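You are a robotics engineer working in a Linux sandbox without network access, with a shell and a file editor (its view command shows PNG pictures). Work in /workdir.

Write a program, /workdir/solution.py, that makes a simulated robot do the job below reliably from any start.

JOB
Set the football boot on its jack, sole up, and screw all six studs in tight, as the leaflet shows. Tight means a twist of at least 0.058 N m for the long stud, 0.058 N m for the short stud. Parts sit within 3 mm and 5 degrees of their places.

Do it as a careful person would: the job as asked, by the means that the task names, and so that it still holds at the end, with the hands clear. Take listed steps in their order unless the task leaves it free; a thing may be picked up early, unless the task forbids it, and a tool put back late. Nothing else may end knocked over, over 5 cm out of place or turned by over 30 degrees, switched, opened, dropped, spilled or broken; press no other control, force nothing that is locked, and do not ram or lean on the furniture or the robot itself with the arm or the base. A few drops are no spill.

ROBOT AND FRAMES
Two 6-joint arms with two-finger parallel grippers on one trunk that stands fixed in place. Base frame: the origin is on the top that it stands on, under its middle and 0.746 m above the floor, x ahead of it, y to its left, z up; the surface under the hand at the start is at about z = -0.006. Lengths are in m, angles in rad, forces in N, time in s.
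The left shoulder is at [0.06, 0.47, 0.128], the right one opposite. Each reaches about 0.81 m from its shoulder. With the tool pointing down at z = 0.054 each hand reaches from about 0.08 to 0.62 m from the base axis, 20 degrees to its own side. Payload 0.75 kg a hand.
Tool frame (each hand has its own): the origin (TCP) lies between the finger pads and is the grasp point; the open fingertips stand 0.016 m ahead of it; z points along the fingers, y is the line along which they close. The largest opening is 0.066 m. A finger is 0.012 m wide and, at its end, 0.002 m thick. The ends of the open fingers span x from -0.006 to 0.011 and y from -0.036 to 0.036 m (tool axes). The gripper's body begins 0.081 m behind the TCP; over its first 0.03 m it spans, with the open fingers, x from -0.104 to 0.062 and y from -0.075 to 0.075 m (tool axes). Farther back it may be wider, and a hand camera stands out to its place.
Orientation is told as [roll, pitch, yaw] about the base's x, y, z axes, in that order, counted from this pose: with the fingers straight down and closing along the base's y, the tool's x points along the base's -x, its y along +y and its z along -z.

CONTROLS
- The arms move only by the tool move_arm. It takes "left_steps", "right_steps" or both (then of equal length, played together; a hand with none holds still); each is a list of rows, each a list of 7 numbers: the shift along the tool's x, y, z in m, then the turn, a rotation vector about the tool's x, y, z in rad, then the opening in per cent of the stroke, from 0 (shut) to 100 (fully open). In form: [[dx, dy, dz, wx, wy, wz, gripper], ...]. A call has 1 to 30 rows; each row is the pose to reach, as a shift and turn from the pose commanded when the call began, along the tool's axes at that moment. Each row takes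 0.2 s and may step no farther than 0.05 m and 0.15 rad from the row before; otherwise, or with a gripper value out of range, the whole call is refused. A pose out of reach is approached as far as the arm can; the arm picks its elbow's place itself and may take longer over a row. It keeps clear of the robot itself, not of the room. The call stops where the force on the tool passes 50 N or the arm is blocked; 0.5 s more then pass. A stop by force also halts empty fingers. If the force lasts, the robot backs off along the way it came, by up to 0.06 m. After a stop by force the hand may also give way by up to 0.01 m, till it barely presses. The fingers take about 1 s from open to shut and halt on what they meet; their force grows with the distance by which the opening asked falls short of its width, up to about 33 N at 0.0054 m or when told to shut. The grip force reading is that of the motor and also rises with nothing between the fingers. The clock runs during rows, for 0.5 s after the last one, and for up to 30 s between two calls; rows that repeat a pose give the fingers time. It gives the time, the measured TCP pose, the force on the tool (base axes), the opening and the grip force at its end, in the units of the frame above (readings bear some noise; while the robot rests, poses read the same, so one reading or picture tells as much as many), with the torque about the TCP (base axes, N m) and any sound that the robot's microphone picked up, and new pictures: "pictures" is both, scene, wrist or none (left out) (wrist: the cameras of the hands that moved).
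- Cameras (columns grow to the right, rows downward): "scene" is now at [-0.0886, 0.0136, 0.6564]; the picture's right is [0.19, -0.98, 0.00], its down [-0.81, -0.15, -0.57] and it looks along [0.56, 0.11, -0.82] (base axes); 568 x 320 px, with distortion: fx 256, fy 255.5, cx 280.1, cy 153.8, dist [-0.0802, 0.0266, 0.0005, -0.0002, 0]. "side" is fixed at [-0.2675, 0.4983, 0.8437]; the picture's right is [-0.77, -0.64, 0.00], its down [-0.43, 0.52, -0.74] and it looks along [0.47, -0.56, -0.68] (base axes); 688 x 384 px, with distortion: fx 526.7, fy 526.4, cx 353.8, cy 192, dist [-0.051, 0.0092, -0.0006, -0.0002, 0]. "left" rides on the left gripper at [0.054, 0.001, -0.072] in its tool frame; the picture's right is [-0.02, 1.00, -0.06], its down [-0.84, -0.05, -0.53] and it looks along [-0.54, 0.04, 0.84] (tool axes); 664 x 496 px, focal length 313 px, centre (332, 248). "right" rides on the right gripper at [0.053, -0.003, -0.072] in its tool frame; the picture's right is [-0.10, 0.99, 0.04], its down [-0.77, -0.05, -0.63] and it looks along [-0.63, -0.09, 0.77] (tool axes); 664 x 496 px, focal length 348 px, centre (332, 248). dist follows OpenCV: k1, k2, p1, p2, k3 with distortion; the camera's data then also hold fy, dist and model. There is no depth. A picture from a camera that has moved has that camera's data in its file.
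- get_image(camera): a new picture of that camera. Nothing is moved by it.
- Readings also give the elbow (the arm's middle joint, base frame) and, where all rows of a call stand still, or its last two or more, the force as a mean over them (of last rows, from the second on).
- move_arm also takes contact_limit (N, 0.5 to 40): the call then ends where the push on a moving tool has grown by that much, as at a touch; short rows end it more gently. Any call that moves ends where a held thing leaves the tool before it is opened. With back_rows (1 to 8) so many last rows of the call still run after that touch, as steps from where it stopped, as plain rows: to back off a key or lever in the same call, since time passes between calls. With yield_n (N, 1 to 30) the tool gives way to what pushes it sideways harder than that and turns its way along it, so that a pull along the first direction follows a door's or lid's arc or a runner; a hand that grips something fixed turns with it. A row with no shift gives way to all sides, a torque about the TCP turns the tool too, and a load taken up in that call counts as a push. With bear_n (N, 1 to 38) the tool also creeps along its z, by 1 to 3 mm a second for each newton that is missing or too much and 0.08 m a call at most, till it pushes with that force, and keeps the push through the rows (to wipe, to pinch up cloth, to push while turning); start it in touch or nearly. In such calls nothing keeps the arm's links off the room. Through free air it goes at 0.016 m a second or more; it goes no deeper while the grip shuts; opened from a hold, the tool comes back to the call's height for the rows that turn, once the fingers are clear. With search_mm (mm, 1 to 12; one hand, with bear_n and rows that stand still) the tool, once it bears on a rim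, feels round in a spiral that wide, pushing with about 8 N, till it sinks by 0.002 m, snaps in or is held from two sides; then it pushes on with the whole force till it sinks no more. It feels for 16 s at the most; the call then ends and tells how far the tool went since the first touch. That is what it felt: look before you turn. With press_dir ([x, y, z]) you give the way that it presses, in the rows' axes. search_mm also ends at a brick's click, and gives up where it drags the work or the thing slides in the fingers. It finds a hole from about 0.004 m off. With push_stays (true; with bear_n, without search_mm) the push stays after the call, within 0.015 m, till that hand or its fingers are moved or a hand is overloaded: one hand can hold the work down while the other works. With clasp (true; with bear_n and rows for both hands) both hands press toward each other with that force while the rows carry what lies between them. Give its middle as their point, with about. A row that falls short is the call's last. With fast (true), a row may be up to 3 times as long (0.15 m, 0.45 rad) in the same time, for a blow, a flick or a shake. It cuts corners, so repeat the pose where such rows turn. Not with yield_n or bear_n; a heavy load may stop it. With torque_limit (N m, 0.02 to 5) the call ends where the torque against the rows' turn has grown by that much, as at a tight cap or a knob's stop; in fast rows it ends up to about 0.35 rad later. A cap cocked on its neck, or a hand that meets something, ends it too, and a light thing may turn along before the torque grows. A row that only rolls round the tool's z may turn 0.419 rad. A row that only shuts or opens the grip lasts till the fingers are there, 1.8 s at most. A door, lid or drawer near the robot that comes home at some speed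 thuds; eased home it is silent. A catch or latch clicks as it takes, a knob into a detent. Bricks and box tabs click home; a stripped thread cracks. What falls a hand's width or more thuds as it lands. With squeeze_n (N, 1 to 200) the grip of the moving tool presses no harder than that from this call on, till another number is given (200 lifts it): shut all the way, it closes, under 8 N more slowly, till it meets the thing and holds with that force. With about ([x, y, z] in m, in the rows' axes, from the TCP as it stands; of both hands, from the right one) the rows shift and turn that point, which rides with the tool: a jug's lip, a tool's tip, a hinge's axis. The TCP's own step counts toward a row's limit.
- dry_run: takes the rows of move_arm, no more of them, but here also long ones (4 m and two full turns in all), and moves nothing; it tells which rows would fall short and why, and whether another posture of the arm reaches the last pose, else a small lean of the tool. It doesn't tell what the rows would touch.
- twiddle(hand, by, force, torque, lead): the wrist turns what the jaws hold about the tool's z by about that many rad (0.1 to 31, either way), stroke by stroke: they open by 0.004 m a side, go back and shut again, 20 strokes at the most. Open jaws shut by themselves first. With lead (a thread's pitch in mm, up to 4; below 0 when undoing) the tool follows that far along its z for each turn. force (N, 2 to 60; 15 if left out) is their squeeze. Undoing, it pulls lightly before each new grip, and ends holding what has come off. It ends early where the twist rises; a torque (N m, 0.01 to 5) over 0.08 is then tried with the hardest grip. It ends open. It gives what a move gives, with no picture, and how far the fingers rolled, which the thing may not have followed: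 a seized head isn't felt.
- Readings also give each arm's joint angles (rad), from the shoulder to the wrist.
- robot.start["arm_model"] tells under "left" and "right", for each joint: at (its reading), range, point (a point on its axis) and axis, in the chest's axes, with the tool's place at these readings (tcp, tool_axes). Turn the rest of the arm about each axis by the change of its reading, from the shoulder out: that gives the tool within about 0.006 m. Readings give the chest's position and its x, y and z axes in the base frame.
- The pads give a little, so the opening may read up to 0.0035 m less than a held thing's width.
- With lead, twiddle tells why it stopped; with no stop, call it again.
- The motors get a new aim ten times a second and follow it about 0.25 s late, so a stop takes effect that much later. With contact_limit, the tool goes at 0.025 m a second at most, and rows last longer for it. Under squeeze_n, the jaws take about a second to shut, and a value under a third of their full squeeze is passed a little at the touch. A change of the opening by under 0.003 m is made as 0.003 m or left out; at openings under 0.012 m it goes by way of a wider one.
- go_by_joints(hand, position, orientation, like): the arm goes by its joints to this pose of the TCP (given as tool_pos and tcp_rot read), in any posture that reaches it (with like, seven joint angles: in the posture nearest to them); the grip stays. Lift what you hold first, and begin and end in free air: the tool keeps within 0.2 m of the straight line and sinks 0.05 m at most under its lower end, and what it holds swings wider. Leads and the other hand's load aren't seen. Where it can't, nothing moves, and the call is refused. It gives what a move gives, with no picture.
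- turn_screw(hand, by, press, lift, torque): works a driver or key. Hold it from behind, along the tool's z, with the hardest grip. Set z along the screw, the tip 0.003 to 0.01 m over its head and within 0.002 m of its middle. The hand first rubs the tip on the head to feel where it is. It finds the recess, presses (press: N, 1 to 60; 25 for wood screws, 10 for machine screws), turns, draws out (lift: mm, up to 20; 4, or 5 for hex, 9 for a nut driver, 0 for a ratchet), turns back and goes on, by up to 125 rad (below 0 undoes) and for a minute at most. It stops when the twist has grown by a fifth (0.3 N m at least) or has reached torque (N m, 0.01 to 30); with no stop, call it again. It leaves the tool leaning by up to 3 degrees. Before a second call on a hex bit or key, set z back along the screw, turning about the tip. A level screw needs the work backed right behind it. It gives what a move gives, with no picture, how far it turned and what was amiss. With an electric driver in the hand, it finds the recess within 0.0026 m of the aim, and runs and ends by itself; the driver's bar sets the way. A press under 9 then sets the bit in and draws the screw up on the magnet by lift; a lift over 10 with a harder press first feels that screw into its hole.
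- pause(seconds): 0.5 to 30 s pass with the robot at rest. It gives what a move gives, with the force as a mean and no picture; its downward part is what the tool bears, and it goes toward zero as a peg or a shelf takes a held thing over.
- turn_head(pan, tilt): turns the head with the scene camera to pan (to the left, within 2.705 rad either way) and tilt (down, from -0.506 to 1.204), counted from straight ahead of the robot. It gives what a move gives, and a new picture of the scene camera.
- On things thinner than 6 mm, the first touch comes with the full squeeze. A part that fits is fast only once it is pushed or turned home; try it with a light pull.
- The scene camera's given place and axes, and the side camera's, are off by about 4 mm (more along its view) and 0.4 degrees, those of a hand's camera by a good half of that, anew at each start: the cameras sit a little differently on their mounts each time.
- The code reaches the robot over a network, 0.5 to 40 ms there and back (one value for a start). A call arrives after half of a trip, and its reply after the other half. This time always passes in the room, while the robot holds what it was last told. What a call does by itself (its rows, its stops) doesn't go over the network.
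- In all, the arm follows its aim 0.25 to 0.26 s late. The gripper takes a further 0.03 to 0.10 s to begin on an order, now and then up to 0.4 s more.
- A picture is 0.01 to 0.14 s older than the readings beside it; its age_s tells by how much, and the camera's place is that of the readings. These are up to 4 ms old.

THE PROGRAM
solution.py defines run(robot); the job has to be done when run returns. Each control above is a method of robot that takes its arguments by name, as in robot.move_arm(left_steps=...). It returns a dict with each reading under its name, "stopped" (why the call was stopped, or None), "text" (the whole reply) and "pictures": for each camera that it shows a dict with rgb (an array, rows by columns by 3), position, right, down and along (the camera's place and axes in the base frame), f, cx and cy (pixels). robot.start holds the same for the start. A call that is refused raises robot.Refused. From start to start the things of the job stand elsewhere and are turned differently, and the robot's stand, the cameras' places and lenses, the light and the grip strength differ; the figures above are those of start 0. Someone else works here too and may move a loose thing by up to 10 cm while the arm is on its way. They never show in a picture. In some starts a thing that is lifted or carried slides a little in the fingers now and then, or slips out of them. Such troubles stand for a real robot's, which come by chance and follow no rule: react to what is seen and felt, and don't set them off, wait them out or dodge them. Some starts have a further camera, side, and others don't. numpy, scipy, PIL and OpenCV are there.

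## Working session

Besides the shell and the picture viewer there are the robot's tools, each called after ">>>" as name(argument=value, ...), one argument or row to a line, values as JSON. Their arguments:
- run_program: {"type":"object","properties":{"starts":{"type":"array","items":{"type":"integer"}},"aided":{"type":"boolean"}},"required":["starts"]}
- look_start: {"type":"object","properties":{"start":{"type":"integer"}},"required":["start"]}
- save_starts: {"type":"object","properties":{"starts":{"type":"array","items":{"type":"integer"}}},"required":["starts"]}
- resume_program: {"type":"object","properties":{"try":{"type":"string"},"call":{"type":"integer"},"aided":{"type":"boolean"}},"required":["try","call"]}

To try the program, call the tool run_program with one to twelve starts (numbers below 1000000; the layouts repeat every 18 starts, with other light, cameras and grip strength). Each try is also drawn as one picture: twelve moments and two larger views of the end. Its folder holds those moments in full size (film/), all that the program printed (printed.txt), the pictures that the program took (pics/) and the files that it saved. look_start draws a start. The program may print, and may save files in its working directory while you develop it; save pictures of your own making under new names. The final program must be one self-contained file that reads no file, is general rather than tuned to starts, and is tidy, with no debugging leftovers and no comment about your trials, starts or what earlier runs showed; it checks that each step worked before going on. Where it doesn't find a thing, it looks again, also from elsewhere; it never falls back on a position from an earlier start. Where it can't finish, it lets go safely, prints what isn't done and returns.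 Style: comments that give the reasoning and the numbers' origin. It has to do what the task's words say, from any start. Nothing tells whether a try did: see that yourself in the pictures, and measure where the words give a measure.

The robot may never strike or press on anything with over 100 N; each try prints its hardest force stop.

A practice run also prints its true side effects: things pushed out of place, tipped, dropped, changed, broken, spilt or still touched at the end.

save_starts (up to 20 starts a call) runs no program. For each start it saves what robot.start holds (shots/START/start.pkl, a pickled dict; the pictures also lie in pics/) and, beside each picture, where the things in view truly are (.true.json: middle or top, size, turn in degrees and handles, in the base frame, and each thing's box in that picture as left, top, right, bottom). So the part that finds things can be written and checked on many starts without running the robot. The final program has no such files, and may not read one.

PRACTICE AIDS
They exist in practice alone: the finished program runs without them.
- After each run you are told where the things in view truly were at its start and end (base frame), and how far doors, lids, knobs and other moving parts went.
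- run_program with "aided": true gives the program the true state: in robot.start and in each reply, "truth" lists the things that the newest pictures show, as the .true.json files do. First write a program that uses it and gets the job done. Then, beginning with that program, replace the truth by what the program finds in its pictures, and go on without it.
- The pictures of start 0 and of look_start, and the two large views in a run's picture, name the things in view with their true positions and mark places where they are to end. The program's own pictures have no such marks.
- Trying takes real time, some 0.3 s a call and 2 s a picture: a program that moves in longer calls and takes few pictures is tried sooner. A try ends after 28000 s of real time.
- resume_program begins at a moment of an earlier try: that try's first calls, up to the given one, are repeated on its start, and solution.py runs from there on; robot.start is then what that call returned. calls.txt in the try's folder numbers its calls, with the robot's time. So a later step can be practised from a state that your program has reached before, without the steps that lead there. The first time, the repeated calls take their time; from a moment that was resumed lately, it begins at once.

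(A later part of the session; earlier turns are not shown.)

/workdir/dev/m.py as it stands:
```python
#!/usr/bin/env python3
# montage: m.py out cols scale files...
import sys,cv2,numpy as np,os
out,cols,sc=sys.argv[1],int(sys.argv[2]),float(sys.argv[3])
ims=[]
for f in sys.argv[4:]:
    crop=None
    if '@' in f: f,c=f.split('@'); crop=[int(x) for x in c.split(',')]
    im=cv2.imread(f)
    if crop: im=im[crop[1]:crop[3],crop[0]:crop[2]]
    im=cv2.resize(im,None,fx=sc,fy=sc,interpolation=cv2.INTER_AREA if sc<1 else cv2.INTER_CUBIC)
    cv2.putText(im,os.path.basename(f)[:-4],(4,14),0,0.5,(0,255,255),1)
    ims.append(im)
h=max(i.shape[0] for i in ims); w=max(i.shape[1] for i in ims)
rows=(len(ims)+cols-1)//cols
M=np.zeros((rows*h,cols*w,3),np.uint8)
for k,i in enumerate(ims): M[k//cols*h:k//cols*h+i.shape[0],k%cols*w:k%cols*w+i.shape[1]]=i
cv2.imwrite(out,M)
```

```bash
cd /workdir && sed -n 78,128p runs/071_start271/calls.txt | awk '{printf "%s:%s%s ", $1,$2,($4=="move_arm"?"":"*")}'; echo; cat src/84_fetch.py
```

```text
78:209.7* 79:215.3 80:216.2 81:222.2 82:222.2* 83:224.5 84:225.4 85:226.3 86:227.2 87:228.2 88:229.1 89:230.0 90:231.7 91:238.7 92:241.8 93:243.5 94:244.5 95:245.4 96:246.3 97:248.4 98:251.4 99:252.3 100:252.3* 101:280.7 102:281.6 103:282.5 104:289.1 105:290.0 106:291.6 107:292.5 108:293.4 109:294.3 110:295.2 111:296.2 112:298.1 113:302.6 114:302.6* 115:308.6 116:308.6* 117:329.1 118:332.0 119:332.9 120:339.6 121:340.7 122:341.6 123:342.9 124:343.8 125:344.8 126:345.7 127:346.6 128:347.5 
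# ------------------------------------------------ finding and fetching studs

KINDS = ["short"] * 4 + ["long"] * 2        # for each socket, in the leaflet's order
ASTRIDE = 0.027                             # the opening round a stud: 5 mm to spare on each side
PUSHING = 0.006                             # makes the two tips one square pusher
HOVER = 0.025
CATCH = 0.25                                # the turn with which the thread takes hold


def make_out(views, place, bench):
    """The stud that best explains these pictures of a place, with its fit and lead."""
    found, pixel = [], views[0].project(place)
    for ground in np.unique(bench.ground(place + ring(0.012))):
        for kind in DOME:
            stud = Stud(kind, shift(views[0].on_level(pixel, ground + FLAT * bench.mm)), bench.mm)
            fit, lead = stud.fit_resting(views, ground)
            if colour_kind(views[0], stud.place) == kind:
                found += [(stud, fit, lead)] if bench.ground(stud.place) == ground else []
                break
    stud, fit, lead = max(found, key=itemgetter(1), default=(stud, 0, 0))
    # One picture cannot tell on which side of a step it lies.
    return stud, fit, lead if len(found) <= len(views) else 0


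def inspect(shop, place):
    """Look closely at a place, from more sides while in doubt; tells if a stud was found."""
    bench, arm = shop.bench, shop.nearest_arm(place)
    views, toward = [], -UP
    for _ in range(3):
        view = shop.look_at(arm, place + ring(0.012, 0.008, 8), (0.13, 0.3), 0.9, toward)
        for known in shop.studs:
            known.hide_in(view, 1)
        if not views:
            place = next((spot for spot in likely_places([view], bench, Solids(shop.things()))
                          if length(spot - place) < 0.02), place)
        views.append(view)
        # Studs fit by 0.9 to 1.7; corners of other things by under 0.8, and in one view only.
        stud, fit, lead = make_out(views, place, bench)
        note("inspect", view.no, stud.kind, fit, stud.place * 1e3, stud, lead)
        if fit < 0.45 or (fit > 0.9 and lead > 0.15):
            break
        place, toward = stud.place, 0.7 * rot_z(2.1) @ unit((place - view.eye) * [1, 1, 0]) - UP
    found = fit > 0.73 and all(length(stud.place - known.place) > 0.012 for known in shop.studs)
    shop.studs += [stud] if found else []
    return found


def wide_views(shop):
    """Fresh pictures of the whole table: from the head, and from a hand over each part."""
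    for arm in shop.arms:
        arm.park()
    views = [shop.overview()]
    for y in (0.22, 0.03, -0.14, -0.32):
        for x in (0.16, 0.36):
            place = np.array([x, y, shop.bench.table + 0.02]) + RANDOM.uniform(-0.03, 0.03, 3) * [1, 1, 0]
            # Looking aslant toward the jack also shows what lies under the boot.
            toward = RANDOM.uniform(0, 0.7) * unit(shop.bench.jack[:3, 3] - place) - UP
            views.append(shop.look_at(shop.nearest_arm(place), place + ring(0.05, 0, 8), (0.3, 0.42),
                                      0.9, toward))
    return views


def search(shop, places):
    """Inspect these places in turn till all studs are known, or a few were in vain."""
    limit = len(shop.blanks) + 3 + shop.setbacks
    for place in places:
        if len(shop.studs) == len(KINDS) or len(shop.blanks) == limit:
            break
        if all(length(place - stud.place) > 0.012 for stud in shop.studs):
            try:
                found = inspect(shop, place)
            except Trouble:         # no hand gets there for now
                found = False
            shop.blanks += [] if found else [place]


def survey(shop, views):
    """Search the likeliest places in these pictures; each look in vain moves one down the list."""
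    for view, known in itertools.product(views, shop.studs):
        known.hide_in(view, 3)
    places = likely_places(views, shop.bench, Solids(shop.furniture()))
    ranks = [rank * 4 ** count_near(place, shop.blanks) for rank, place in enumerate(places, 1)]
    search(shop, [places[k] for k in np.argsort(ranks)])


def find_missing(shop):
    search(shop, shop.leads[::-1])
    shop.leads = []
    if len(shop.studs) < len(KINDS):
        survey(shop, wide_views(shop))


def pinch(frame, axes, opening):
    """The tool pose, in a stud's frame, that has it as deep between the fingers as the ground
    lets it: the fingertips stay 1 mm above what the stud lies on."""
    grip = pose(axes) @ shift([-0.003, 0, -0.0105])
    tool = frame @ grip
    tips = carry(tool, np.vstack([finger_points(opening, sign)[:6] for sign in (1, -1)]))
    too_low = frame[2, 3] - (FLAT - 1.2) * MM - tips[:, 2].min()
    return backed(grip, max(0, too_low) / max(0.3, -tool[2, 2]))


def side_grip(frame, slant, lean=0.0, flip=0.0):
    """A pinch across the hexagon, the fingers `slant` off the stem's direction and leaning
    sideways by `lean`. Unless it is flipped, the camera is on the dome's side."""
    sine, cosine = math.sin(slant), math.cos(slant)
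    axes = rot_z(lean) @ axes_from([0, -sine, -cosine], [0, -cosine, sine]) @ rot_z(flip)
    return pinch(frame, axes, ASTRIDE)


def pick_effort(arm, tool, solids, opening=ASTRIDE, shut=2 * FLAT * MM):
    """What it costs to come down to this pose and shut the fingers: more for each side on which
    they would touch something if they came 3 mm off."""
    hand = np.vstack([hand_balls(opening), hand_balls(shut)])
    cost = arm.effort([raised(tool, by) for by in (0, HOVER / 2, HOVER)], solids, padded(hand, 0.04))
    if cost < math.inf:
        roomy = moved_balls(tool, padded(hand, 0.09))
        cost += sum(0.7 * np.any(solids.distance(roomy[:, :3] + aside) < roomy[:, 3])
                    for aside in ring(3 * MM, MM, 8))
    return cost


def stud_in(shop, socket, spin):
    """The pose of a stud whose tip is just at a socket's mouth."""
    mouth = shop.boot @ shift(SOCKETS[socket] * shop.bench.mm)
    return mouth @ pose(rot_y(math.pi) @ rot_z(spin), TIP * shop.bench.mm * UP)


def peeking(tool):
    """Up and back from a socket, so that the camera sees it over the held stud."""
    return shift(0.024 * UP - 0.027 * unit(tool[:3, 2] * [1, 1, 0])) @ tool


def best_spin(shop, arm, socket, grip, solids, room=0.12):
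    """The cost and the side from which a stud in this grip is best brought to a socket."""
    balls, choices = padded(hand_balls(ASTRIDE), room), []
    # Fingers that point out over the sole's edge hide nearly all of it from the camera.
    outward = unit(shop.boot[:3, :3] @ (SOCKETS[socket] - SOCKETS.mean(0)))
    for spin in np.radians(np.arange(0, 360, 12)):
        tool, turned = (stud_in(shop, socket, spin - by) @ grip for by in (0, CATCH))
        cost = arm.effort([tool, turned, raised(tool, HOVER), peeking(tool)], solids, balls)
        choices.append((cost + 0.3 * max(0, outward @ tool[:3, 2]), spin))
    return min(choices)


def direct_plans(shop, stud, sockets):
    """Rows of cost, stud, arm, grip and socket: the ways to take it straight to a socket."""
    solids, plans = Solids(shop.things(but=stud)), []
    for arm, slant in itertools.product(shop.arms, np.radians([30, 40, 47, 55, 63, 72, 80])):
        grips = [(3 * abs(lean), side_grip(stud.frame, slant, lean)) for lean in (0, -0.2, 0.2)]
        cost, grip = min(((extra + pick_effort(arm, stud.frame @ grip, solids), grip)
                          for extra, grip in grips), key=itemgetter(0))
        if cost < math.inf:
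            # About 55 degrees shares the turn out well and lets the camera see the stud's tilt.
            # After a setback, chance has a say, so that a way that failed is not just repeated.
            cost += 2 * abs(slant - 0.96) + 0.3 * shop.setbacks * RANDOM.uniform()
            plans += [(cost + best_spin(shop, arm, socket, grip, solids)[0], stud, arm, grip, socket)
                      for socket in sockets]
    return plans


def any_grips(frame):
    """Rows of extra cost, grip and opening, for merely moving a stud."""
    upright = angle_between(frame[:3, 2], UP)
    grips = [(abs(slant - upright) + 3 * abs(lean), side_grip(frame, slant, lean, flip), ASTRIDE)
             for slant in np.radians(np.arange(30, 151, 15)) for lean in (0, -0.2, 0.2)
             for flip in (0, math.pi)]
    if abs(upright - math.pi / 2) < 0.2:
        # End to end, for a stud that lies along an edge.
        grips += [(1 + abs(lean), pinch(frame, rot_z(lean) @ axes_from([0, -1, 0], [way, 0, 0]), 0.034),
                   0.034) for lean in np.arange(-0.75, 0.8, 0.25) for way in (1, -1)]
    return grips


def pick_stud(shop, stud, arm, grip, opening=ASTRIDE):
    arm.other.park()
    arm.travel(raised(stud.frame @ grip, HOVER), opening)
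    view = shop.picture(arm)
    shop.lose(stud)
    shop.misses.append(stud.place)
    fit = stud.find_again(view)
    rival = Stud(stud.kind, stud.frame, stud.mm).fit_resting([view], shop.bench.ground(stud.place))[0]
    frame = stud.frame
    note("pick", view.no, arm.side, stud.kind, fit, (frame[:3, 3] - shop.leads[-1]) * 1e3, (frame @ grip - arm.tool)[:3, 3] * 1e3, rival, stud)
    if fit < max(0.45, rival - 0.3):
        raise Trouble(f"a {stud.kind} stud no longer lies as it was seen")
    arm.line(raised(frame @ grip, 0.004), 0.005)
    miss = arm.settle(frame @ grip, inverse(grip)[:3, 3], 0.8 * MM, MM)
    # In free air it gets to within 3 mm; if not, a finger has come down on something. Where
    # that keeps happening, a shallower hold has to do.
    width = arm.grip(0) if length(miss) < (3 + 0.5 * count_near(stud.place, shop.misses)) * MM else 0
    note("gripped", miss * 1e3, width)
    if not 0.012 < width < opening - 0.008:
        arm.grip(opening)
        arm.line(raised(arm.tool, HOVER))
        raise Trouble(f"the fingers did not close on the {stud.kind} stud")
    arm.hold(inverse(grip), stud.balls())
    shop.in_hand = stud
    arm.line(raised(arm.tool, HOVER), 0.006)
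    del shop.leads[-1], shop.misses[-1]


def free_place(shop, arm, grip, opening):
    """Where a stud in this grip can be laid so that it is easy to fetch later."""
    bench, hand = shop.bench, padded(hand_balls(opening), 0.04)
    solids = Solids(shop.things() + boot_solids(seat_pose(bench), bench.mm))
    places = grid(np.arange(0.12, 0.45, 0.025), np.arange(-0.36, 0.36, 0.025), [0.0]).reshape(-1, 3)
    places[:, 2] = bench.table + FLAT * bench.mm
    around = np.vstack([ring(radius, 0, 12) for radius in (0.01, 0.025, 0.04)])
    places = [place for place in places if solids.distance(place + around).min() > 0.006]
    choices = []
    for count, place in enumerate(sorted(places, key=lambda place: length(place - arm.tool[:3, 3]))):
        for way in np.radians(np.arange(0, 360, 30)):
            frame = pose(rot_z(way) @ turn([math.pi / 2, 0, 0]), place)
            cost = arm.effort([frame @ grip, raised(frame @ grip, 0.04)], solids, hand)
            if cost < math.inf:
                later = min(max(pick_effort(taker, frame @ side_grip(frame, slant), solids)
                                for slant in (0.82, 1.1)) for taker in shop.arms)
                choices.append((cost + 3 * later + shop.setbacks * RANDOM.uniform(), frame))
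        # The longer it has looked, the less choosy it is.
        choice = cheapest(choice for choice in choices if choice[0] < 1.5 + 0.1 * count)
        if choice:
            return choice[0]
    raise Trouble("there is no free place to lay a stud")


def lay_down(shop, arm):
    stud, grip, opening = shop.in_hand, inverse(arm.held), arm.width + 0.012
    # The side that faces away from the hand goes down, a flat if a small lean gives that.
    lean = heading(grip[:3, 2]) + math.pi / 2
    grip = pose(rot_z(np.clip(math.remainder(lean, math.pi / 3), -0.2, 0.2) - lean)) @ grip
    lying = pose(turn([math.pi / 2, 0, 0]))
    grip = max(grip, pinch(lying, grip[:3, :3], opening), key=lambda grip: grip[1, 3])
    # A hand that had room only beside the plate is held steeper; the stud then lands end first.
    hand = padded(hand_balls(opening), 0.06 + 0.05 * shop.setbacks)
    while np.min(carry(grip, hand[:, :3])[:, 1] - hand[:, 3]) < -FLAT * stud.mm:
        grip = pose(turn([math.copysign(0.05, grip[2, 2]), 0, 0]), [0, 0.7 * MM, 0]) @ grip
    stud.frame = free_place(shop, arm, grip, opening)
    tool = stud.frame @ grip
    arm.travel(raised(tool, HOVER))
    arm.line(raised(tool, 0.004), 0.005)
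    arm.settle(tool, arm.held[:3, 3], tries=2)
    arm.grip(opening)
    shop.in_hand = None
    shop.leads.append(stud.place)
    arm.line(raised(arm.tool, 0.04), 0.006)
    find_missing(shop)


def pushes(shop, stud, opening, far):
    """Rows of cost, arm, opening, first and last tool pose, and the stud's new place: random ways
    to push it this far, with both tips if they are together, else with the face of one."""
    others, everything = Solids(shop.things(but=stud)), Solids(shop.things())
    balls = padded(hand_balls(opening), 0.06) + [0, 0, 0, 1.2 * MM]
    around = np.vstack([ring(radius, 0, 12) for radius in (0.012, 0.02, 0.03)])
    quarters, tips = (range(4), [0]) if opening == PUSHING else ((1, 3), (1, -1))
    holds = [pose(rot_z(quarter * math.pi / 2)) @ shift([-0.003, tip * (opening / 2 + MM), -0.016])
             for quarter in quarters for tip in tips]
    for way in ring(1):
        track = stud.place + np.outer(np.linspace(0, far, 7), way)
        gaps = others.distance(track)
        cramped = np.mean(others.distance(track[-1] + around) < 0.004)
        for hold in holds * (50 if gaps.min() > gaps[0] - MM else 0):
            height, aside, lean = RANDOM.uniform([-0.006, -0.003, 0], [0.0045, 0.003, 1.1])
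            axes = turn(lean ** 2 * RANDOM.choice(ring(1))) @ axes_from(-UP, way)
            tool = pose(axes, stud.place + height * UP + aside * np.cross(UP, way)) @ hold
            start, end = (shift(by * way) @ tool for by in (-0.02, far - 0.012))
            cost = 8 * cramped + 100 * (height + abs(aside)) + lean ** 2
            for arm in shop.arms:
                if arm.effort([start] + straight(start, end, 0.005) + [backed(end, 0.04)],
                              others, balls) < math.inf:
                    yield (cost + pick_effort(arm, start, everything, opening, opening),
                           arm, opening, start, end, track[-1])


def nudge(shop, stud):
    """Push a stud that the fingers cannot get round into the open. Under the cradle there is
    room only for a short push with one finger."""
    choice = cheapest(pushes(shop, stud, PUSHING, 0.03)) or cheapest(pushes(shop, stud, OPEN, 0.016))
    if choice is None:
        return False
    arm, opening, start, end, place = choice
    arm.other.park()
    arm.park()
    arm.grip(opening)       # out here, as the fingers may come to stand astride the cradle
    arm.travel(raised(start, HOVER))
    arm.line(raised(start, 0.004), 0.005)
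    arm.settle(start, 0.016 * UP, along=MM)
    shop.lose(stud)
    shop.misses.append(stud.place)
    shop.leads.append(place)
    arm.line(end, 0.003)
    note("nudged", arm.side, opening, (end - start)[:3, 3] * 1e3, (arm.tool - end)[:3, 3] * 1e3, start[:3, 2], stud)
    arm.line(backed(end, 0.04), 0.006)
    find_missing(shop)
    return True


def move_stud(shop, stud):
    """Get a stud that is hard to fetch to where it is easier; tells whether it was reached."""
    solids = Solids(shop.things(but=stud))
    misses = count_near(stud.place, shop.misses)
    cost, arm, *hold = min(
        ((extra + misses * RANDOM.uniform() + pick_effort(arm, stud.frame @ grip, solids, opening),
          arm, grip, opening) for extra, grip, opening in any_grips(stud.frame) for arm in shop.arms),
        key=itemgetter(0))
    # Where the best grip is cramped on most sides, a push comes first; then the two take turns.
    if (cost == math.inf or (misses + (cost > 5)) % 2) and nudge(shop, stud):
        return True
    if cost < math.inf:
        pick_stud(shop, stud, arm, *hold)
        lay_down(shop, arm)
    return cost < math.inf


def is_handy(shop, stud):
    """Whether it can be taken with ease to any of its sockets once the boot is on the jack."""
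    if shop.bench.ground(stud.place) > shop.bench.table:
        return False        # from the jack's plate, a touch could roll it under the boot
    standing, shop.boot = shop.boot, seat_pose(shop.bench)
    sockets = {socket for socket, kind in enumerate(KINDS) if kind == stud.kind}
    reached = {plan[-1] for plan in direct_plans(shop, stud, sockets) if plan[0] < 2.5}
    shop.boot = standing
    return reached == sockets
```

```bash
cd /workdir && cat > solution.py <<'E'
def run(robot):
    s = robot.start
    print(s.get("stopped"))
    print({k: s[k] for k in s if k.startswith("right_") and "joint" not in k and "elbow" not in k})
    robot.get_image(camera="right")
    robot.get_image(camera="scene")
E
```

```text
(no output)
```

>>> resume_program(
  try="071_start271",
  call=111,
)

```text
start 271: the program ran to its end; ended at 296 s after 2 calls; force stops 0; side effects: none; picture: runs/074_start271/film.png
truly, at the start (base frame, m): football boot middle [0.365, 0.205, 0.028], turned 166.0 degrees; long stud middle [0.23, -0.145, -0.003], turned 159.0 degrees; long stud middle [0.444, 0.109, -0.003], turned 175.0 degrees; short stud middle [0.306, 0.016, 0.007], turned 74.0 degrees; short stud middle [0.21, -0.217, -0.003], turned 19.0 degrees; short stud middle [0.223, -0.004, -0.003], turned -59.0 degrees; short stud middle [0.475, 0.043, -0.003], turned 160.0 degrees; leaflet middle [0.605, 0.038, 0.123], turned -91.0 degrees
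truly, at the end (base frame, m): football boot middle [0.365, 0.205, 0.028], turned 166.0 degrees; long stud middle [0.23, -0.145, -0.003], turned 159.0 degrees; long stud middle [0.444, 0.109, -0.003], turned 175.0 degrees; short stud middle [0.304, -0.014, 0.007], turned 71.0 degrees; short stud middle [0.21, -0.217, -0.003], turned 19.0 degrees; short stud middle [0.214, 0.036, -0.003], turned -180.0 degrees; short stud middle [0.475, 0.043, -0.003], turned 160.0 degrees; leaflet middle [0.605, 0.038, 0.123], turned -91.0 degrees
None
{'right_tool_pos': [0.3058, -0.0129, 0.0253], 'right_tcp_rot': [-0.414, 0.023, 2.868], 'right_wrist_force': [-5.6, -8.0, 10.6], 'right_wrist_torque': [-0.21, 0.02, -0.19], 'right_width': 0.0659, 'right_grip_force': 0.0}
```

>>> resume_program(
  try="071_start271",
  call=112,
)

```text
start 271: the program ran to its end; ended at 298 s after 2 calls; force stops 1, the hardest at 50 N; side effects: none; picture: runs/075_start271/film.png
truly, at the start (base frame, m): football boot middle [0.365, 0.205, 0.028], turned 166.0 degrees; long stud middle [0.23, -0.145, -0.003], turned 159.0 degrees; long stud middle [0.444, 0.109, -0.003], turned 175.0 degrees; short stud middle [0.306, 0.016, 0.007], turned 74.0 degrees; short stud middle [0.21, -0.217, -0.003], turned 19.0 degrees; short stud middle [0.223, -0.004, -0.003], turned -59.0 degrees; short stud middle [0.475, 0.043, -0.003], turned 160.0 degrees; leaflet middle [0.605, 0.038, 0.123], turned -91.0 degrees
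truly, at the end (base frame, m): football boot middle [0.365, 0.205, 0.028], turned 166.0 degrees; long stud middle [0.23, -0.145, -0.003], turned 159.0 degrees; long stud middle [0.444, 0.109, -0.003], turned 175.0 degrees; short stud middle [0.304, -0.014, 0.007], turned 71.0 degrees; short stud middle [0.21, -0.217, -0.003], turned 19.0 degrees; short stud middle [0.214, 0.036, -0.003], turned -180.0 degrees; short stud middle [0.475, 0.043, -0.003], turned 160.0 degrees; leaflet middle [0.605, 0.038, 0.123], turned -91.0 degrees
stopped in row 7 (right hand): the force on the tool passed its limit at 50 N (the readings are from after the stop); the commanded pose is now the measured one
{'right_tool_pos': [0.3071, -0.0121, 0.0244], 'right_tcp_rot': [-0.361, 0.014, 2.861], 'right_wrist_force': [2.6, 2.9, 3.9], 'right_wrist_torque': [-0.33, 0.1, -0.08], 'right_width': 0.0659, 'right_grip_force': 0.0}
```

```bash
cd /workdir && cp dev/clean_071.py solution.py; rm -f dev/v.png; ls runs/074_start271/pics runs/074_start271/film | tr '\n' ' '; P=runs/074_start271; python3 dev/m.py dev/v.png 2 1 $(ls $P/pics/*right.png | tail -1) $(ls $P/pics/*scene.png | tail -1) runs/071_start271/pics/100_right.png $(ls $P/film/*.png | tail -1)
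```

```text
runs/074_start271/film: 00_0s.png 01_29s.png 02_42s.png 03_64s.png 04_93s.png 05_113s.png 06_130s.png 07_160s.png 08_190s.png 09_239s.png 10_281s.png 11_296s.png  runs/074_start271/pics: 141_right.json 141_right.png 142_scene.json 142_scene.png 
```

View /workdir/dev/v.png

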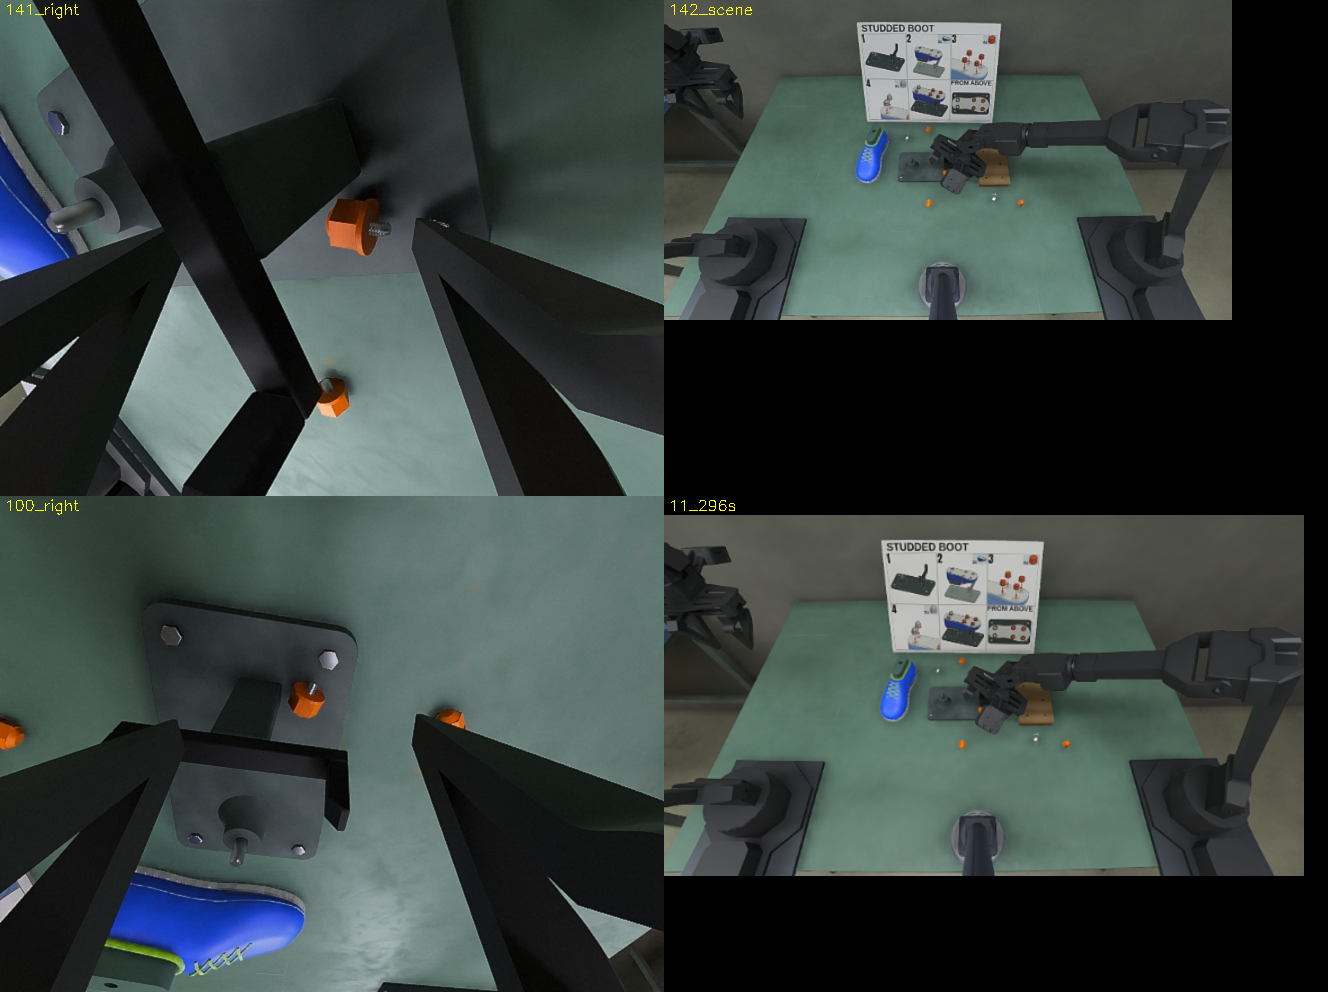

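```bash
cd /workdir && cat src/20_arm.py
```

```text
# -------------------------------------------------------------------- arms

# How far each joint's command must lead it before it moves (rad), from slow to-and-fro steps.
FRICTION = np.array([3.5, 10.5, 6.5, 2.5, 1.5, 6.0]) * 0.001
NO_LOAD = np.zeros((0, 4))


class Arm:
    """One arm, steered by where its tool truly is.

    The joints read wrong by constant offsets, and the two long links bend a little with
    reach; `errors` holds these (6 + 2 numbers) and the camera's error on its bracket (6).
    A command must also lead the reading by the joint's sag and friction.
    """

    def __init__(self, robot, side, obstacles):
        self.robot, self.side, self.obstacles = robot, side, obstacles
        self.other = None         # the other arm
        self.opening = OPEN
        self.held = None          # the pose of what is held, in the tool frame,
        self.load = NO_LOAD       # and balls round it
        self.free_twists = [0.13] * 5       # read while rolling freely; at first, the usual value
        self.read(robot.start)
        self.forget_command()
        self.forget_errors()

    def read(self, reply):
        self.reply = reply
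        axes = Rotation.from_euler("xyz", reply[self.side + "_tcp_rot"]).as_matrix()
        self.as_read = pose(axes @ np.diag([-1, 1, -1]), reply[self.side + "_tool_pos"])
        self.q_read = joints_for(self.side, self.as_read)
        self.width = reply[self.side + "_width"]

    def forget_command(self):
        """The robot has moved its command by itself: count on from where the arm is."""
        self.command, self.sag = self.q_read.copy(), np.zeros(6)

    def forget_errors(self):
        """Till they are known, the margin that is kept free on the way has to cover them."""
        self.errors, self.margin = np.zeros(14), 0.03

    @staticmethod
    def joint_error(q, errors):
        outer = FOREARM * math.sin(q[1] + q[2])
        reach = UPPER_ARM * math.sin(q[1] + CRANK) + outer
        return errors[:6] + [0, errors[6] * (reach - 0.4), errors[7] * (outer - 0.28), 0, 0, 0]

    @property
    def q(self):
        return self.q_read + self.joint_error(self.q_read, self.errors)

    @property
    def tool(self):
        return tool_pose(self.side, self.q)

    def send(self, commands, **options):
        """Play joint commands as rows; gives the reason if the robot stopped them."""
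        for first in range(0, len(commands), 30):
            part = commands[first:first + 30]
            back = inverse(tool_pose(self.side, self.command))
            ways = [back @ tool_pose(self.side, q) for q in part]
            grip = min(100.0, 100 * self.opening / OPEN)
            rows = [[*map(float, way[:3, 3]), *map(float, turn_of(way)), grip] for way in ways]
            self.read(self.robot.move_arm(**{self.side + "_steps": rows}, **options))
            self.other.read(self.reply)     # it sags when it is handed a load
            self.command = part[-1]
            if self.reply["stopped"]:
                self.forget_command()
                return self.reply["stopped"]
        return None

    def follow(self, path, free=True, **options):
        """Go through these true joint angles. In free air, the lag that is left tells the sag."""
        before = last = self.q_read
        lead = np.clip(self.command - self.q_read - self.sag, -FRICTION, FRICTION)
        commands = []
        for q in path:
            wanted = q - self.joint_error(q - self.errors[:6], self.errors)
            # Steps of 3 mrad and more take up all the friction; smaller ones only a share.
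            lead = np.clip(lead + (wanted - last) * FRICTION / 0.0015, -FRICTION, FRICTION)
            commands.append(wanted + self.sag + lead)
            last = wanted
        stopped = self.send(commands + commands[-1:], **options)
        if free and not stopped:
            lead, moved = self.command - self.q_read - self.sag, self.q_read - before
            expected = np.where(np.abs(moved) > 0.002, self.command - last - self.sag,
                                np.clip(lead, -FRICTION, FRICTION))
            self.sag += 0.8 * (lead - expected)
        return stopped

    def through(self, tools, **options):
        path = [joints_for(self.side, tool) for tool in tools]
        if np.abs(np.diff([self.q] + path, axis=0)).max() > 0.5:
            raise Trouble(f"the {self.side} arm cannot go straight from here")
        stopped = self.follow(path, **options)
        if stopped:
            raise Trouble(f"the {self.side} arm was {stopped}")

    def line(self, goal, step=0.015, **options):
        self.through(straight(self.tool, goal, step), **options)

    def press_along(self, tools, force):
        """Go down till the tool bears with this force, and keep that up through these poses."""
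        down = [float(part) for part in -self.as_read[2, :3]]
        self.through([self.tool] * 6 + tools + tools[-1:] * 5, free=False, bear_n=force, press_dir=down)
        # The command has crept down too, to some 17 mm below where it would carry the load.
        aim = tool_pose(self.side, self.command - self.sag)
        self.command = joints_for(self.side, raised(aim, self.as_read[2, 3] - 0.017 - aim[2, 3]))
        self.sag = np.zeros(6)

    def settle(self, goal, point=(0, 0, 0), within=1.0 * MM, along=1.5 * MM, tries=5):
        """Bring a point of the tool frame to where the goal pose has it; gives the miss.

        The wrist has far less friction than shoulder and elbow, so it alone makes the last
        corrections across the tool, at the price of a fraction of a degree.
        """
        target, sag = carry(goal, point), self.sag.copy()
        for _ in range(tries):
            # Lag that no sag explains means touch: asking for more would only press harder.
            self.sag = np.clip(self.sag, sag - 0.01, sag + 0.01)
            tool = self.tool
            miss = tool[:3, :3].T @ (target - carry(tool, point))
            if abs(miss[2]) > along or length(turn_of(inverse(tool) @ goal)) > 0.03:
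                self.line(goal)
            elif length(miss[:2]) > within:
                self.swing(miss, point)
            else:
                break
        return target - carry(self.tool, point)

    def swing(self, by, point, **options):
        """Move a point across the tool (tool axes) by turning the hand about the wrist."""
        swing = turn(np.array([-by[1], by[0], 0]) / (HAND + point[2]))
        goal = self.tool @ pose(swing, -HAND * UP) @ shift(HAND * UP)
        return self.follow([joints_for(self.side, goal)], **options)

    def roll(self, by):
        """Turn the last joint alone; such rows may be 0.419 rad long."""
        parts = np.linspace(0, by, math.ceil(abs(by) / 0.41) + 1)[1:]
        return self.send([self.command + part * np.eye(6)[5] for part in parts])

    def force(self, way):
        """The force against a push along this way as read, the joints' friction included."""
        return float(-way @ self.reply[self.side + "_wrist_force"])

    def twist(self):
        """The torque against a forward roll as read, the joint's own friction included."""
        return float(-self.as_read[:3, 2] @ self.reply[self.side + "_wrist_torque"])

    def grip(self, opening, squeeze=200):
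        """Work the fingers; gives their width. Their jolt frees the joints, so the push that
        friction was holding back is eased first."""
        lead = np.clip(self.command - self.q_read - self.sag, -FRICTION, FRICTION)
        self.opening = opening
        if opening:
            self.held, self.load = None, NO_LOAD
        self.send([self.q_read + self.sag + 0.3 * lead] * 2, squeeze_n=squeeze)
        return self.width

    def hold(self, held, balls):
        self.held, self.load = held, moved_balls(held, balls)

    def placing(self, frame):
        """The tool pose that brings what is held to this pose."""
        return frame @ inverse(self.held)

    def effort(self, tools, solids, balls):
        """How awkward these tool poses are; infinite if one is out of reach or touches."""
        joints = [joints_for(self.side, tool) for tool in tools]
        if all(in_range(q) for q in joints) and all(
                self.clearance(q, solids, balls) > 0 for q in joints):
            return max(map(awkwardness, joints))
        return math.inf

    def clearance(self, q, solids, balls):
        """The least gap between the solids and this arm with these balls on its tool."""
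        elbow, wrist, tool = chain(self.side, q)
        links = np.vstack([np.linspace(elbow, wrist, 7), 0.7 * elbow + 0.3 * SHOULDER[self.side]])
        gaps = solids.distance(np.vstack([carry(tool, balls[:, :3]), links]))
        return float(np.min(gaps - np.r_[balls[:, 3], [0.045] * len(links)]))

    def surroundings(self, opening):
        return Solids(self.obstacles(self)), np.vstack([hand_balls(opening), self.load])

    def solids(self, q):
        """This arm and its load as an obstacle to the other."""
        elbow, wrist, tool = chain(self.side, q)
        half, load = self.width / 2, self.load[:, :3]
        return [rod(SHOULDER[self.side], elbow, 0.05), rod(elbow, wrist, 0.045),
                box(tool, load.min(0, initial=0), load.max(0, initial=0)),
                box(tool, [-0.04, -0.04, -0.24], [0.04, 0.04, -0.08], 0.02),
                box(tool, [-0.106, -0.03, -0.16], [0.065, 0.03, -0.06]),
                box(tool, [-0.036, -0.077, -0.12], [0.036, 0.077, -0.06]),
                box(tool, [-0.024, -half - 0.03, -0.06], [0.033, half + 0.03, -0.02]),
                box(tool, [-0.012, -half - 0.015, -0.02], [0.021, half + 0.015, 0.016])]

    def route(self, goal, margin, flare):
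        """Joint-space corners of a clear way to the goal, or None. Next to an end that is itself
        tighter than the margin, the way need only open out by `flare` for each m."""
        solids, balls = self.surroundings(self.opening or self.width)
        start = self.q
        ends = [(q, self.clearance(q, solids, balls) - MM) for q in (start, goal)]

        def room(q):
            """How far the arm may go from here without a new test; 0 if it is too tight here."""
            needed = min(margin, *(gap + flare * span(q, end) for end, gap in ends))
            gap = self.clearance(q, solids, balls)
            return 0 if gap < needed else max(gap - needed / 2, 2 * MM)

        def open_way(a, b):
            pieces = [(a, b)]
            for a, b in pieces:
                middle = (a + b) / 2
                free = room(middle)
                if not free:
                    return False
                pieces += [(a, middle), (middle, b)] if span(a, b) > 2 * free else []
            return True

        def span(a, b):
            # About the farthest that any part of the arm goes: each joint's lever, in m.
            return float(np.abs(b - a) @ [0.5, 0.5, 0.4, 0.2, 0.2, 0.11])

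        def shortened(corners):
            last = next(k for k in reversed(range(len(corners)))
                        if k < 2 or open_way(corners[0], corners[k]))
            return corners[:1] + (shortened(corners[last:]) if last else [])

        if open_way(start, goal):
            return [start, goal]
        # Two trees of ways grow from the ends, by short steps and by long ones, till they meet.
        trees = [[[start]], [[goal]]]
        for attempt in range(600):
            own, other = trees[attempt % 2], trees[1 - attempt % 2]
            if attempt % 4 < 2:
                tool = tool_pose(self.side, own[RANDOM.integers(len(own))][-1])
                q = joints_for(self.side, shift(RANDOM.normal(0.03 * UP, 0.025)) @ tool
                               @ pose(turn(RANDOM.normal(0, 0.08, 3))))
            else:
                q = start + (goal - start) * RANDOM.uniform(-0.1, 1.1)
                q += min(1.0, 0.15 + attempt / 200) * RANDOM.normal(0, [0.5, 0.3, 0.4, 0.7, 0.5, 0.9])
                q[1:3] -= RANDOM.uniform(0, 0.25, 2)        # there is more room higher up
            q = np.clip(q, LOWEST, HIGHEST)
            branch = min(own, key=lambda path: span(path[-1], q))
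            if not (room(q) and open_way(branch[-1], q)):
                continue
            own.append(branch + [q])
            for facing in sorted(other, key=lambda path: span(path[-1], q))[:3]:
                if open_way(q, facing[-1]):
                    corners = own[-1] + facing[::-1]
                    return shortened(corners[::-1] if attempt % 2 else corners)
        return None

    def rows_between(self, a, b):
        """Joint angles on the way from a to b, spaced as rows may be, and closer near things."""
        fine = np.linspace(a, b, 101)
        steps = np.diff([tool_pose(self.side, q) for q in fine], axis=0)
        # Rows needed for each fine step, with room under the limits of 0.05 m and 0.15 rad.
        rows = np.maximum(np.linalg.norm(steps[:, :3, 3], axis=1) / 0.034,
                          np.linalg.norm(steps[:, :3, :3], axis=(1, 2)) / 2 ** 0.5 / 0.115)
        rows = np.maximum(rows, np.abs(b - a).max() / 100 / 0.25)
        # The arm cuts corners, and a stop takes a row's time, so both shrink with the row.
        solids, balls = self.surroundings(self.opening or self.width)
        gaps = np.array([self.clearance(q, solids, balls) for q in fine[2::4]])
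        rows = np.r_[0, np.cumsum(rows / np.clip(gaps / 0.04, 0.25, 1).repeat(4))]
        marks = np.linspace(0, rows[-1], math.ceil(rows[-1] + 1e-6) + 1)
        marks[0] = 0.3 * marks[1]       # a short first row takes up the friction
        return [a + (b - a) * part for part in np.interp(marks, rows, np.linspace(0, 1, 101))]

    def travel(self, goal, opening=None):
        """Go to a tool pose by a clear way; the fingers narrow before it or widen after it."""
        if opening and opening < self.opening:
            self.grip(opening)
        q = joints_for(self.side, goal)
        reached = length(tool_pose(self.side, q) - goal) < MM
        corners = reached and (self.route(q, self.margin, 0.2) or self.route(q, self.margin / 2, 0.04))
        if not corners:
            raise Trouble(f"the {self.side} arm finds no clear way")
        stopped = self.follow([q for leg in zip(corners, corners[1:]) for q in self.rows_between(*leg)])
        if stopped:
            raise Trouble(f"the {self.side} arm was {stopped}")
        # A slanting approach from more than the fingers' spare room would land on the work.
        if length((goal - self.tool)[:2, 3]) > 6 * MM:
            self.line(goal)
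        if opening and opening > self.opening:
            self.grip(opening)

    def park(self):
        """Out to its own side, where it hides nothing and is in nobody's way."""
        place = SHOULDER[self.side] + [0.24, 0, 0.14]
        if length(self.tool[:3, 3] - place) > 0.04:
            self.travel(pose(np.diag([-1.0, 1, -1]), place))
```

```bash
cd /workdir && grep -n -i "bolt" src/*.py | cut -c1-190; grep -n -A22 "def jack_solids\|def furniture\|def solids" src/*.py | cut -c1-150 | head -70; grep -n -A16 "def finger_points" src/10_geometry.py; grep -n -A26 "def hand_balls" src/10_geometry.py;  grep -n -A8 "def padded" src/10_geometry.py
```

```text
src/40_bench.py:7:BOLTS = np.array([(x, y, 12.5) for x in (-78.3, 78.3) for y in (-39.2, 39.2)])
src/40_bench.py:95:        """The six rack holes, then the four bolts."""
src/40_bench.py:98:        return np.vstack([carry(rack, RACK_HOLES * mm), carry(jack, BOLTS * mm)])
src/40_bench.py:224:        # A bolt's shiny head is found less exactly than a hole.
src/70_workshop.py:97:        """Look at holes and bolts from very different postures and solve for the arm's errors."""
src/70_workshop.py:155:        bolts = sum(index >= 6 for seen in self.bench.sightings.values() for index in seen)
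src/70_workshop.py:156:        if miss > 0.8 or bolts < len(views):
src/20_arm.py:185:    def solids(self, q):
src/20_arm.py-186-        """This arm and its load as an obstacle to the other."""
src/20_arm.py-187-        elbow, wrist, tool = chain(self.side, q)
src/20_arm.py-188-        half, load = self.width / 2, self.load[:, :3]
src/20_arm.py-189-        return [rod(SHOULDER[self.side], elbow, 0.05), rod(elbow, wrist, 0.045),
src/20_arm.py-190-                box(tool, load.min(0, initial=0), load.max(0, initial=0)),
src/20_arm.py-191-                box(tool, [-0.04, -0.04, -0.24], [0.04, 0.04, -0.08], 0.02),
src/20_arm.py-192-                box(tool, [-0.106, -0.03, -0.16], [0.065, 0.03, -0.06]),
src/20_arm.py-193-                box(tool, [-0.036, -0.077, -0.12], [0.036, 0.077, -0.06]),
src/20_arm.py-194-                box(tool, [-0.024, -half - 0.03, -0.06], [0.033, half + 0.03, -0.02]),
src/20_arm.py-195-                box(tool, [-0.012, -half - 0.015, -0.02], [0.021, half + 0.015, 0.016])]
src/20_arm.py-196-
src/20_arm.py-197-    def route(self, goal, margin, flare):
src/20_arm.py-198-        """Joint-space corners of a clear way to the goal, or None. Next to an end that is itself
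src/20_arm.py-199-        tighter than the margin, the way need only open out by `flare` for each m."""
src/20_arm.py-200-        solids, balls = self.surroundings(self.opening or self.width)
src/20_arm.py-201-        start = self.q
src/20_arm.py-202-        ends = [(q, self.clearance(q, solids, balls) - MM) for q in (start, goal)]
src/20_arm.py-203-
src/20_arm.py-204-        def room(q):
src/20_arm.py-205-            """How far the arm may go from here without a new test; 0 if it is too tight here."""
src/20_arm.py-206-            needed = min(margin, *(gap + flare * span(q, end) for end, gap in ends))
src/20_arm.py-207-            gap = self.clearance(q, solids, balls)
--
src/40_bench.py:120:    def solids(self):
src/40_bench.py-121-        base = np.eye(4)
src/40_bench.py-122-        # The trunk with its leaning mast, and the arms' feet.
src/40_bench.py-123-        solids = [box(base, [-0.06, -0.06, 0], [0.06, 0.06, 0.1], 0.06),
src/40_bench.py-124-                  rod([0, 0, 0.05], [-0.15, 0, 0.45], 0.04)]
src/40_bench.py-125-        for shoulder in SHOULDER.values():
src/40_bench.py-126-            solids += [box(shift(shoulder), [-0.22, -0.115, -0.14], [0.125, 0.115, -0.105]),
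src/40_bench.py-127-                       box(shift(shoulder), [-0.09, -0.09, -0.14], [0.09, 0.09, 0.04], 0.09)]
src/40_bench.py-128-        if self.numbers is None:
src/40_bench.py-129-            return solids + [box(base, [-1, -1, -1], [1, 1, 0.02]),
src/40_bench.py-130-                             box(base, [0.05, -0.35, 0], [0.8, 0.4, 0.12])]
src/40_bench.py-131-        solids.append(box(base, [-1, -1, -1], [1, 1, self.table]))
src/40_bench.py-132-        if self.leaflet is not None:
src/40_bench.py-133-            solids += self.sheet()
src/40_bench.py-134-        jack, mm = self.jack, self.mm
src/40_bench.py-135-        parts = [(jack, (-PLATE[0], -PLATE[1], -9), PLATE, 14),
src/40_bench.py-136-                 (self.rack, (-RACK[0], -RACK[1], -9), RACK, 6),
src/40_bench.py-137-                 (jack, (50, -17, 0), (63, 6, 64), 0),          # the cradle's post,
src/40_bench.py-138-                 (jack, (50, -50, 62), (63, 40, 71), 0),        # its bar
src/40_bench.py-139-                 (jack, (50, -50, 62), (63, -43, 101), 0),      # and its cheeks
src/40_bench.py-140-                 (jack, (50, 33, 62), (63, 40, 101), 0)]
src/40_bench.py-141-        cone = jack @ shift(PIN * [1, 1, 0] * mm)
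src/40_bench.py-142-        parts += [(cone, (-radius, -radius, 0), (radius, radius, top), radius)
--
src/70_workshop.py:35:    def furniture(self):
src/70_workshop.py-36-        boot = [] if self.boot is None else boot_solids(self.boot, self.bench.mm)
src/70_workshop.py-37-        return self.bench.solids() + boot
src/70_workshop.py-38-
src/70_workshop.py-39-    def things(self, but=None, boot=True):
src/70_workshop.py-40-        return ((self.furniture() if boot else self.bench.solids())
src/70_workshop.py-41-                + [stud.solid() for stud in self.studs if stud is not but])
src/70_workshop.py-42-
src/70_workshop.py-43-    def obstacles(self, arm):
src/70_workshop.py-44-        return self.things() + arm.other.solids(arm.other.q)
src/70_workshop.py-45-
src/70_workshop.py-46-    def picture(self, arm):
src/70_workshop.py-47-        return View(self.robot.get_image(camera=arm.side)["pictures"][arm.side], arm)
src/70_workshop.py-48-
src/70_workshop.py-49-    def overview(self, pan=0.0, tilt=0.98):
src/70_workshop.py-50-        return View(self.robot.turn_head(pan=pan, tilt=tilt)["pictures"]["scene"])
src/70_workshop.py-51-
src/70_workshop.py-52-    def viewpoints(self, arm, target, distances, slant, count=500, toward=-UP):
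src/70_workshop.py-53-        """Reachable tool poses, with their joints, from which the camera has the target a
src/70_workshop.py-54-        little beyond its fingertips, looking at most `slant` off the given direction."""
src/70_workshop.py-55-        eye = self.brackets[arm][:3, 3]
src/70_workshop.py-56-        sight = axes_from([0.005, 0, 0.02] - eye, [1, 0, 0])
201:def finger_points(opening, sign):
202-    """Points on one finger in the tool frame: a wedge, as measured in pictures of the hand."""
203-    points = []
204-    for z in (16, 12, 8, 3, -3, -10, -18, -27, -37, -48, -60):
205-        low, high = -2 - 0.36 * (16 - z), 7.7 + 0.27 * (16 - z)
206-        outside = np.interp(z, [-60, -40, 0, 16], [29, 24, 7.8, 2.3])
207-        across = np.linspace(low, high, 3 + int((high - low) / 13))
208-        points += [(x, y, z) for x in across for y in (0.1 * min(16 - z, 40), outside)]
209-    return (np.array(points) * MM + [0, opening / 2, 0]) * [1, sign, 1]
210-
211-
212-def hand_balls(opening):
213-    """The hand as rows of x, y, z and radius in the tool frame."""
214-    fingers = np.vstack([finger_points(opening, 1), finger_points(opening, -1)])
215-    body = [(x, y, -98, 20) for x in (-18, 18) for y in (-60, -30, 0, 30, 60)]     # the rail
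216-    body += [(52, 0, -76, 11), (45, 0, -92, 13)]                                   # the camera
217-    body += [(x, y, z, 20) for x, z in ((-50, -112), (-70, -100), (-86, -104), (-86, -130), (-50, -140))
212:def hand_balls(opening):
213-    """The hand as rows of x, y, z and radius in the tool frame."""
214-    fingers = np.vstack([finger_points(opening, 1), finger_points(opening, -1)])
215-    body = [(x, y, -98, 20) for x in (-18, 18) for y in (-60, -30, 0, 30, 60)]     # the rail
216-    body += [(52, 0, -76, 11), (45, 0, -92, 13)]                                   # the camera
217-    body += [(x, y, z, 20) for x, z in ((-50, -112), (-70, -100), (-86, -104), (-86, -130), (-50, -140))
218-             for y in (-7, 7)]                                                     # the bracket
219-    body += [(0, 0, z, 40) for z in (-135, -165, -200)]                            # the motors
220-    # The farther from the tip, the coarser the points lie, so they get some thickness there.
221-    return np.vstack([np.column_stack([fingers, 0.06 * (0.016 - fingers[:, 2])]),
222-                      np.array(body) * MM])
223-
224-
225-def moved_balls(frame, balls):
226-    return np.column_stack([carry(frame, balls[:, :3]), balls[:, 3]])
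227-
228-
229-def padded(balls, share):
230-    """The balls with room round them that grows with the distance from the fingertips."""
231-    room = share * np.linalg.norm(balls[:, :3] - [0.003, 0, 0.016], axis=1) - 0.02 * share
232-    return balls + np.outer(np.maximum(room, 0), [0, 0, 0, 1])
233-
234-
235-def cheapest(choices):
236-    """Of rows that begin with a cost, the rest of the best one; None if all are infinite."""
237-    best = min(choices, key=itemgetter(0), default=[math.inf])
238-    return best[1:] if best[0] < math.inf else None
229:def padded(balls, share):
230-    """The balls with room round them that grows with the distance from the fingertips."""
231-    room = share * np.linalg.norm(balls[:, :3] - [0.003, 0, 0.016], axis=1) - 0.02 * share
232-    return balls + np.outer(np.maximum(room, 0), [0, 0, 0, 1])
233-
234-
235-def cheapest(choices):
236-    """Of rows that begin with a cost, the rest of the best one; None if all are infinite."""
237-    best = min(choices, key=itemgetter(0), default=[math.inf])
```

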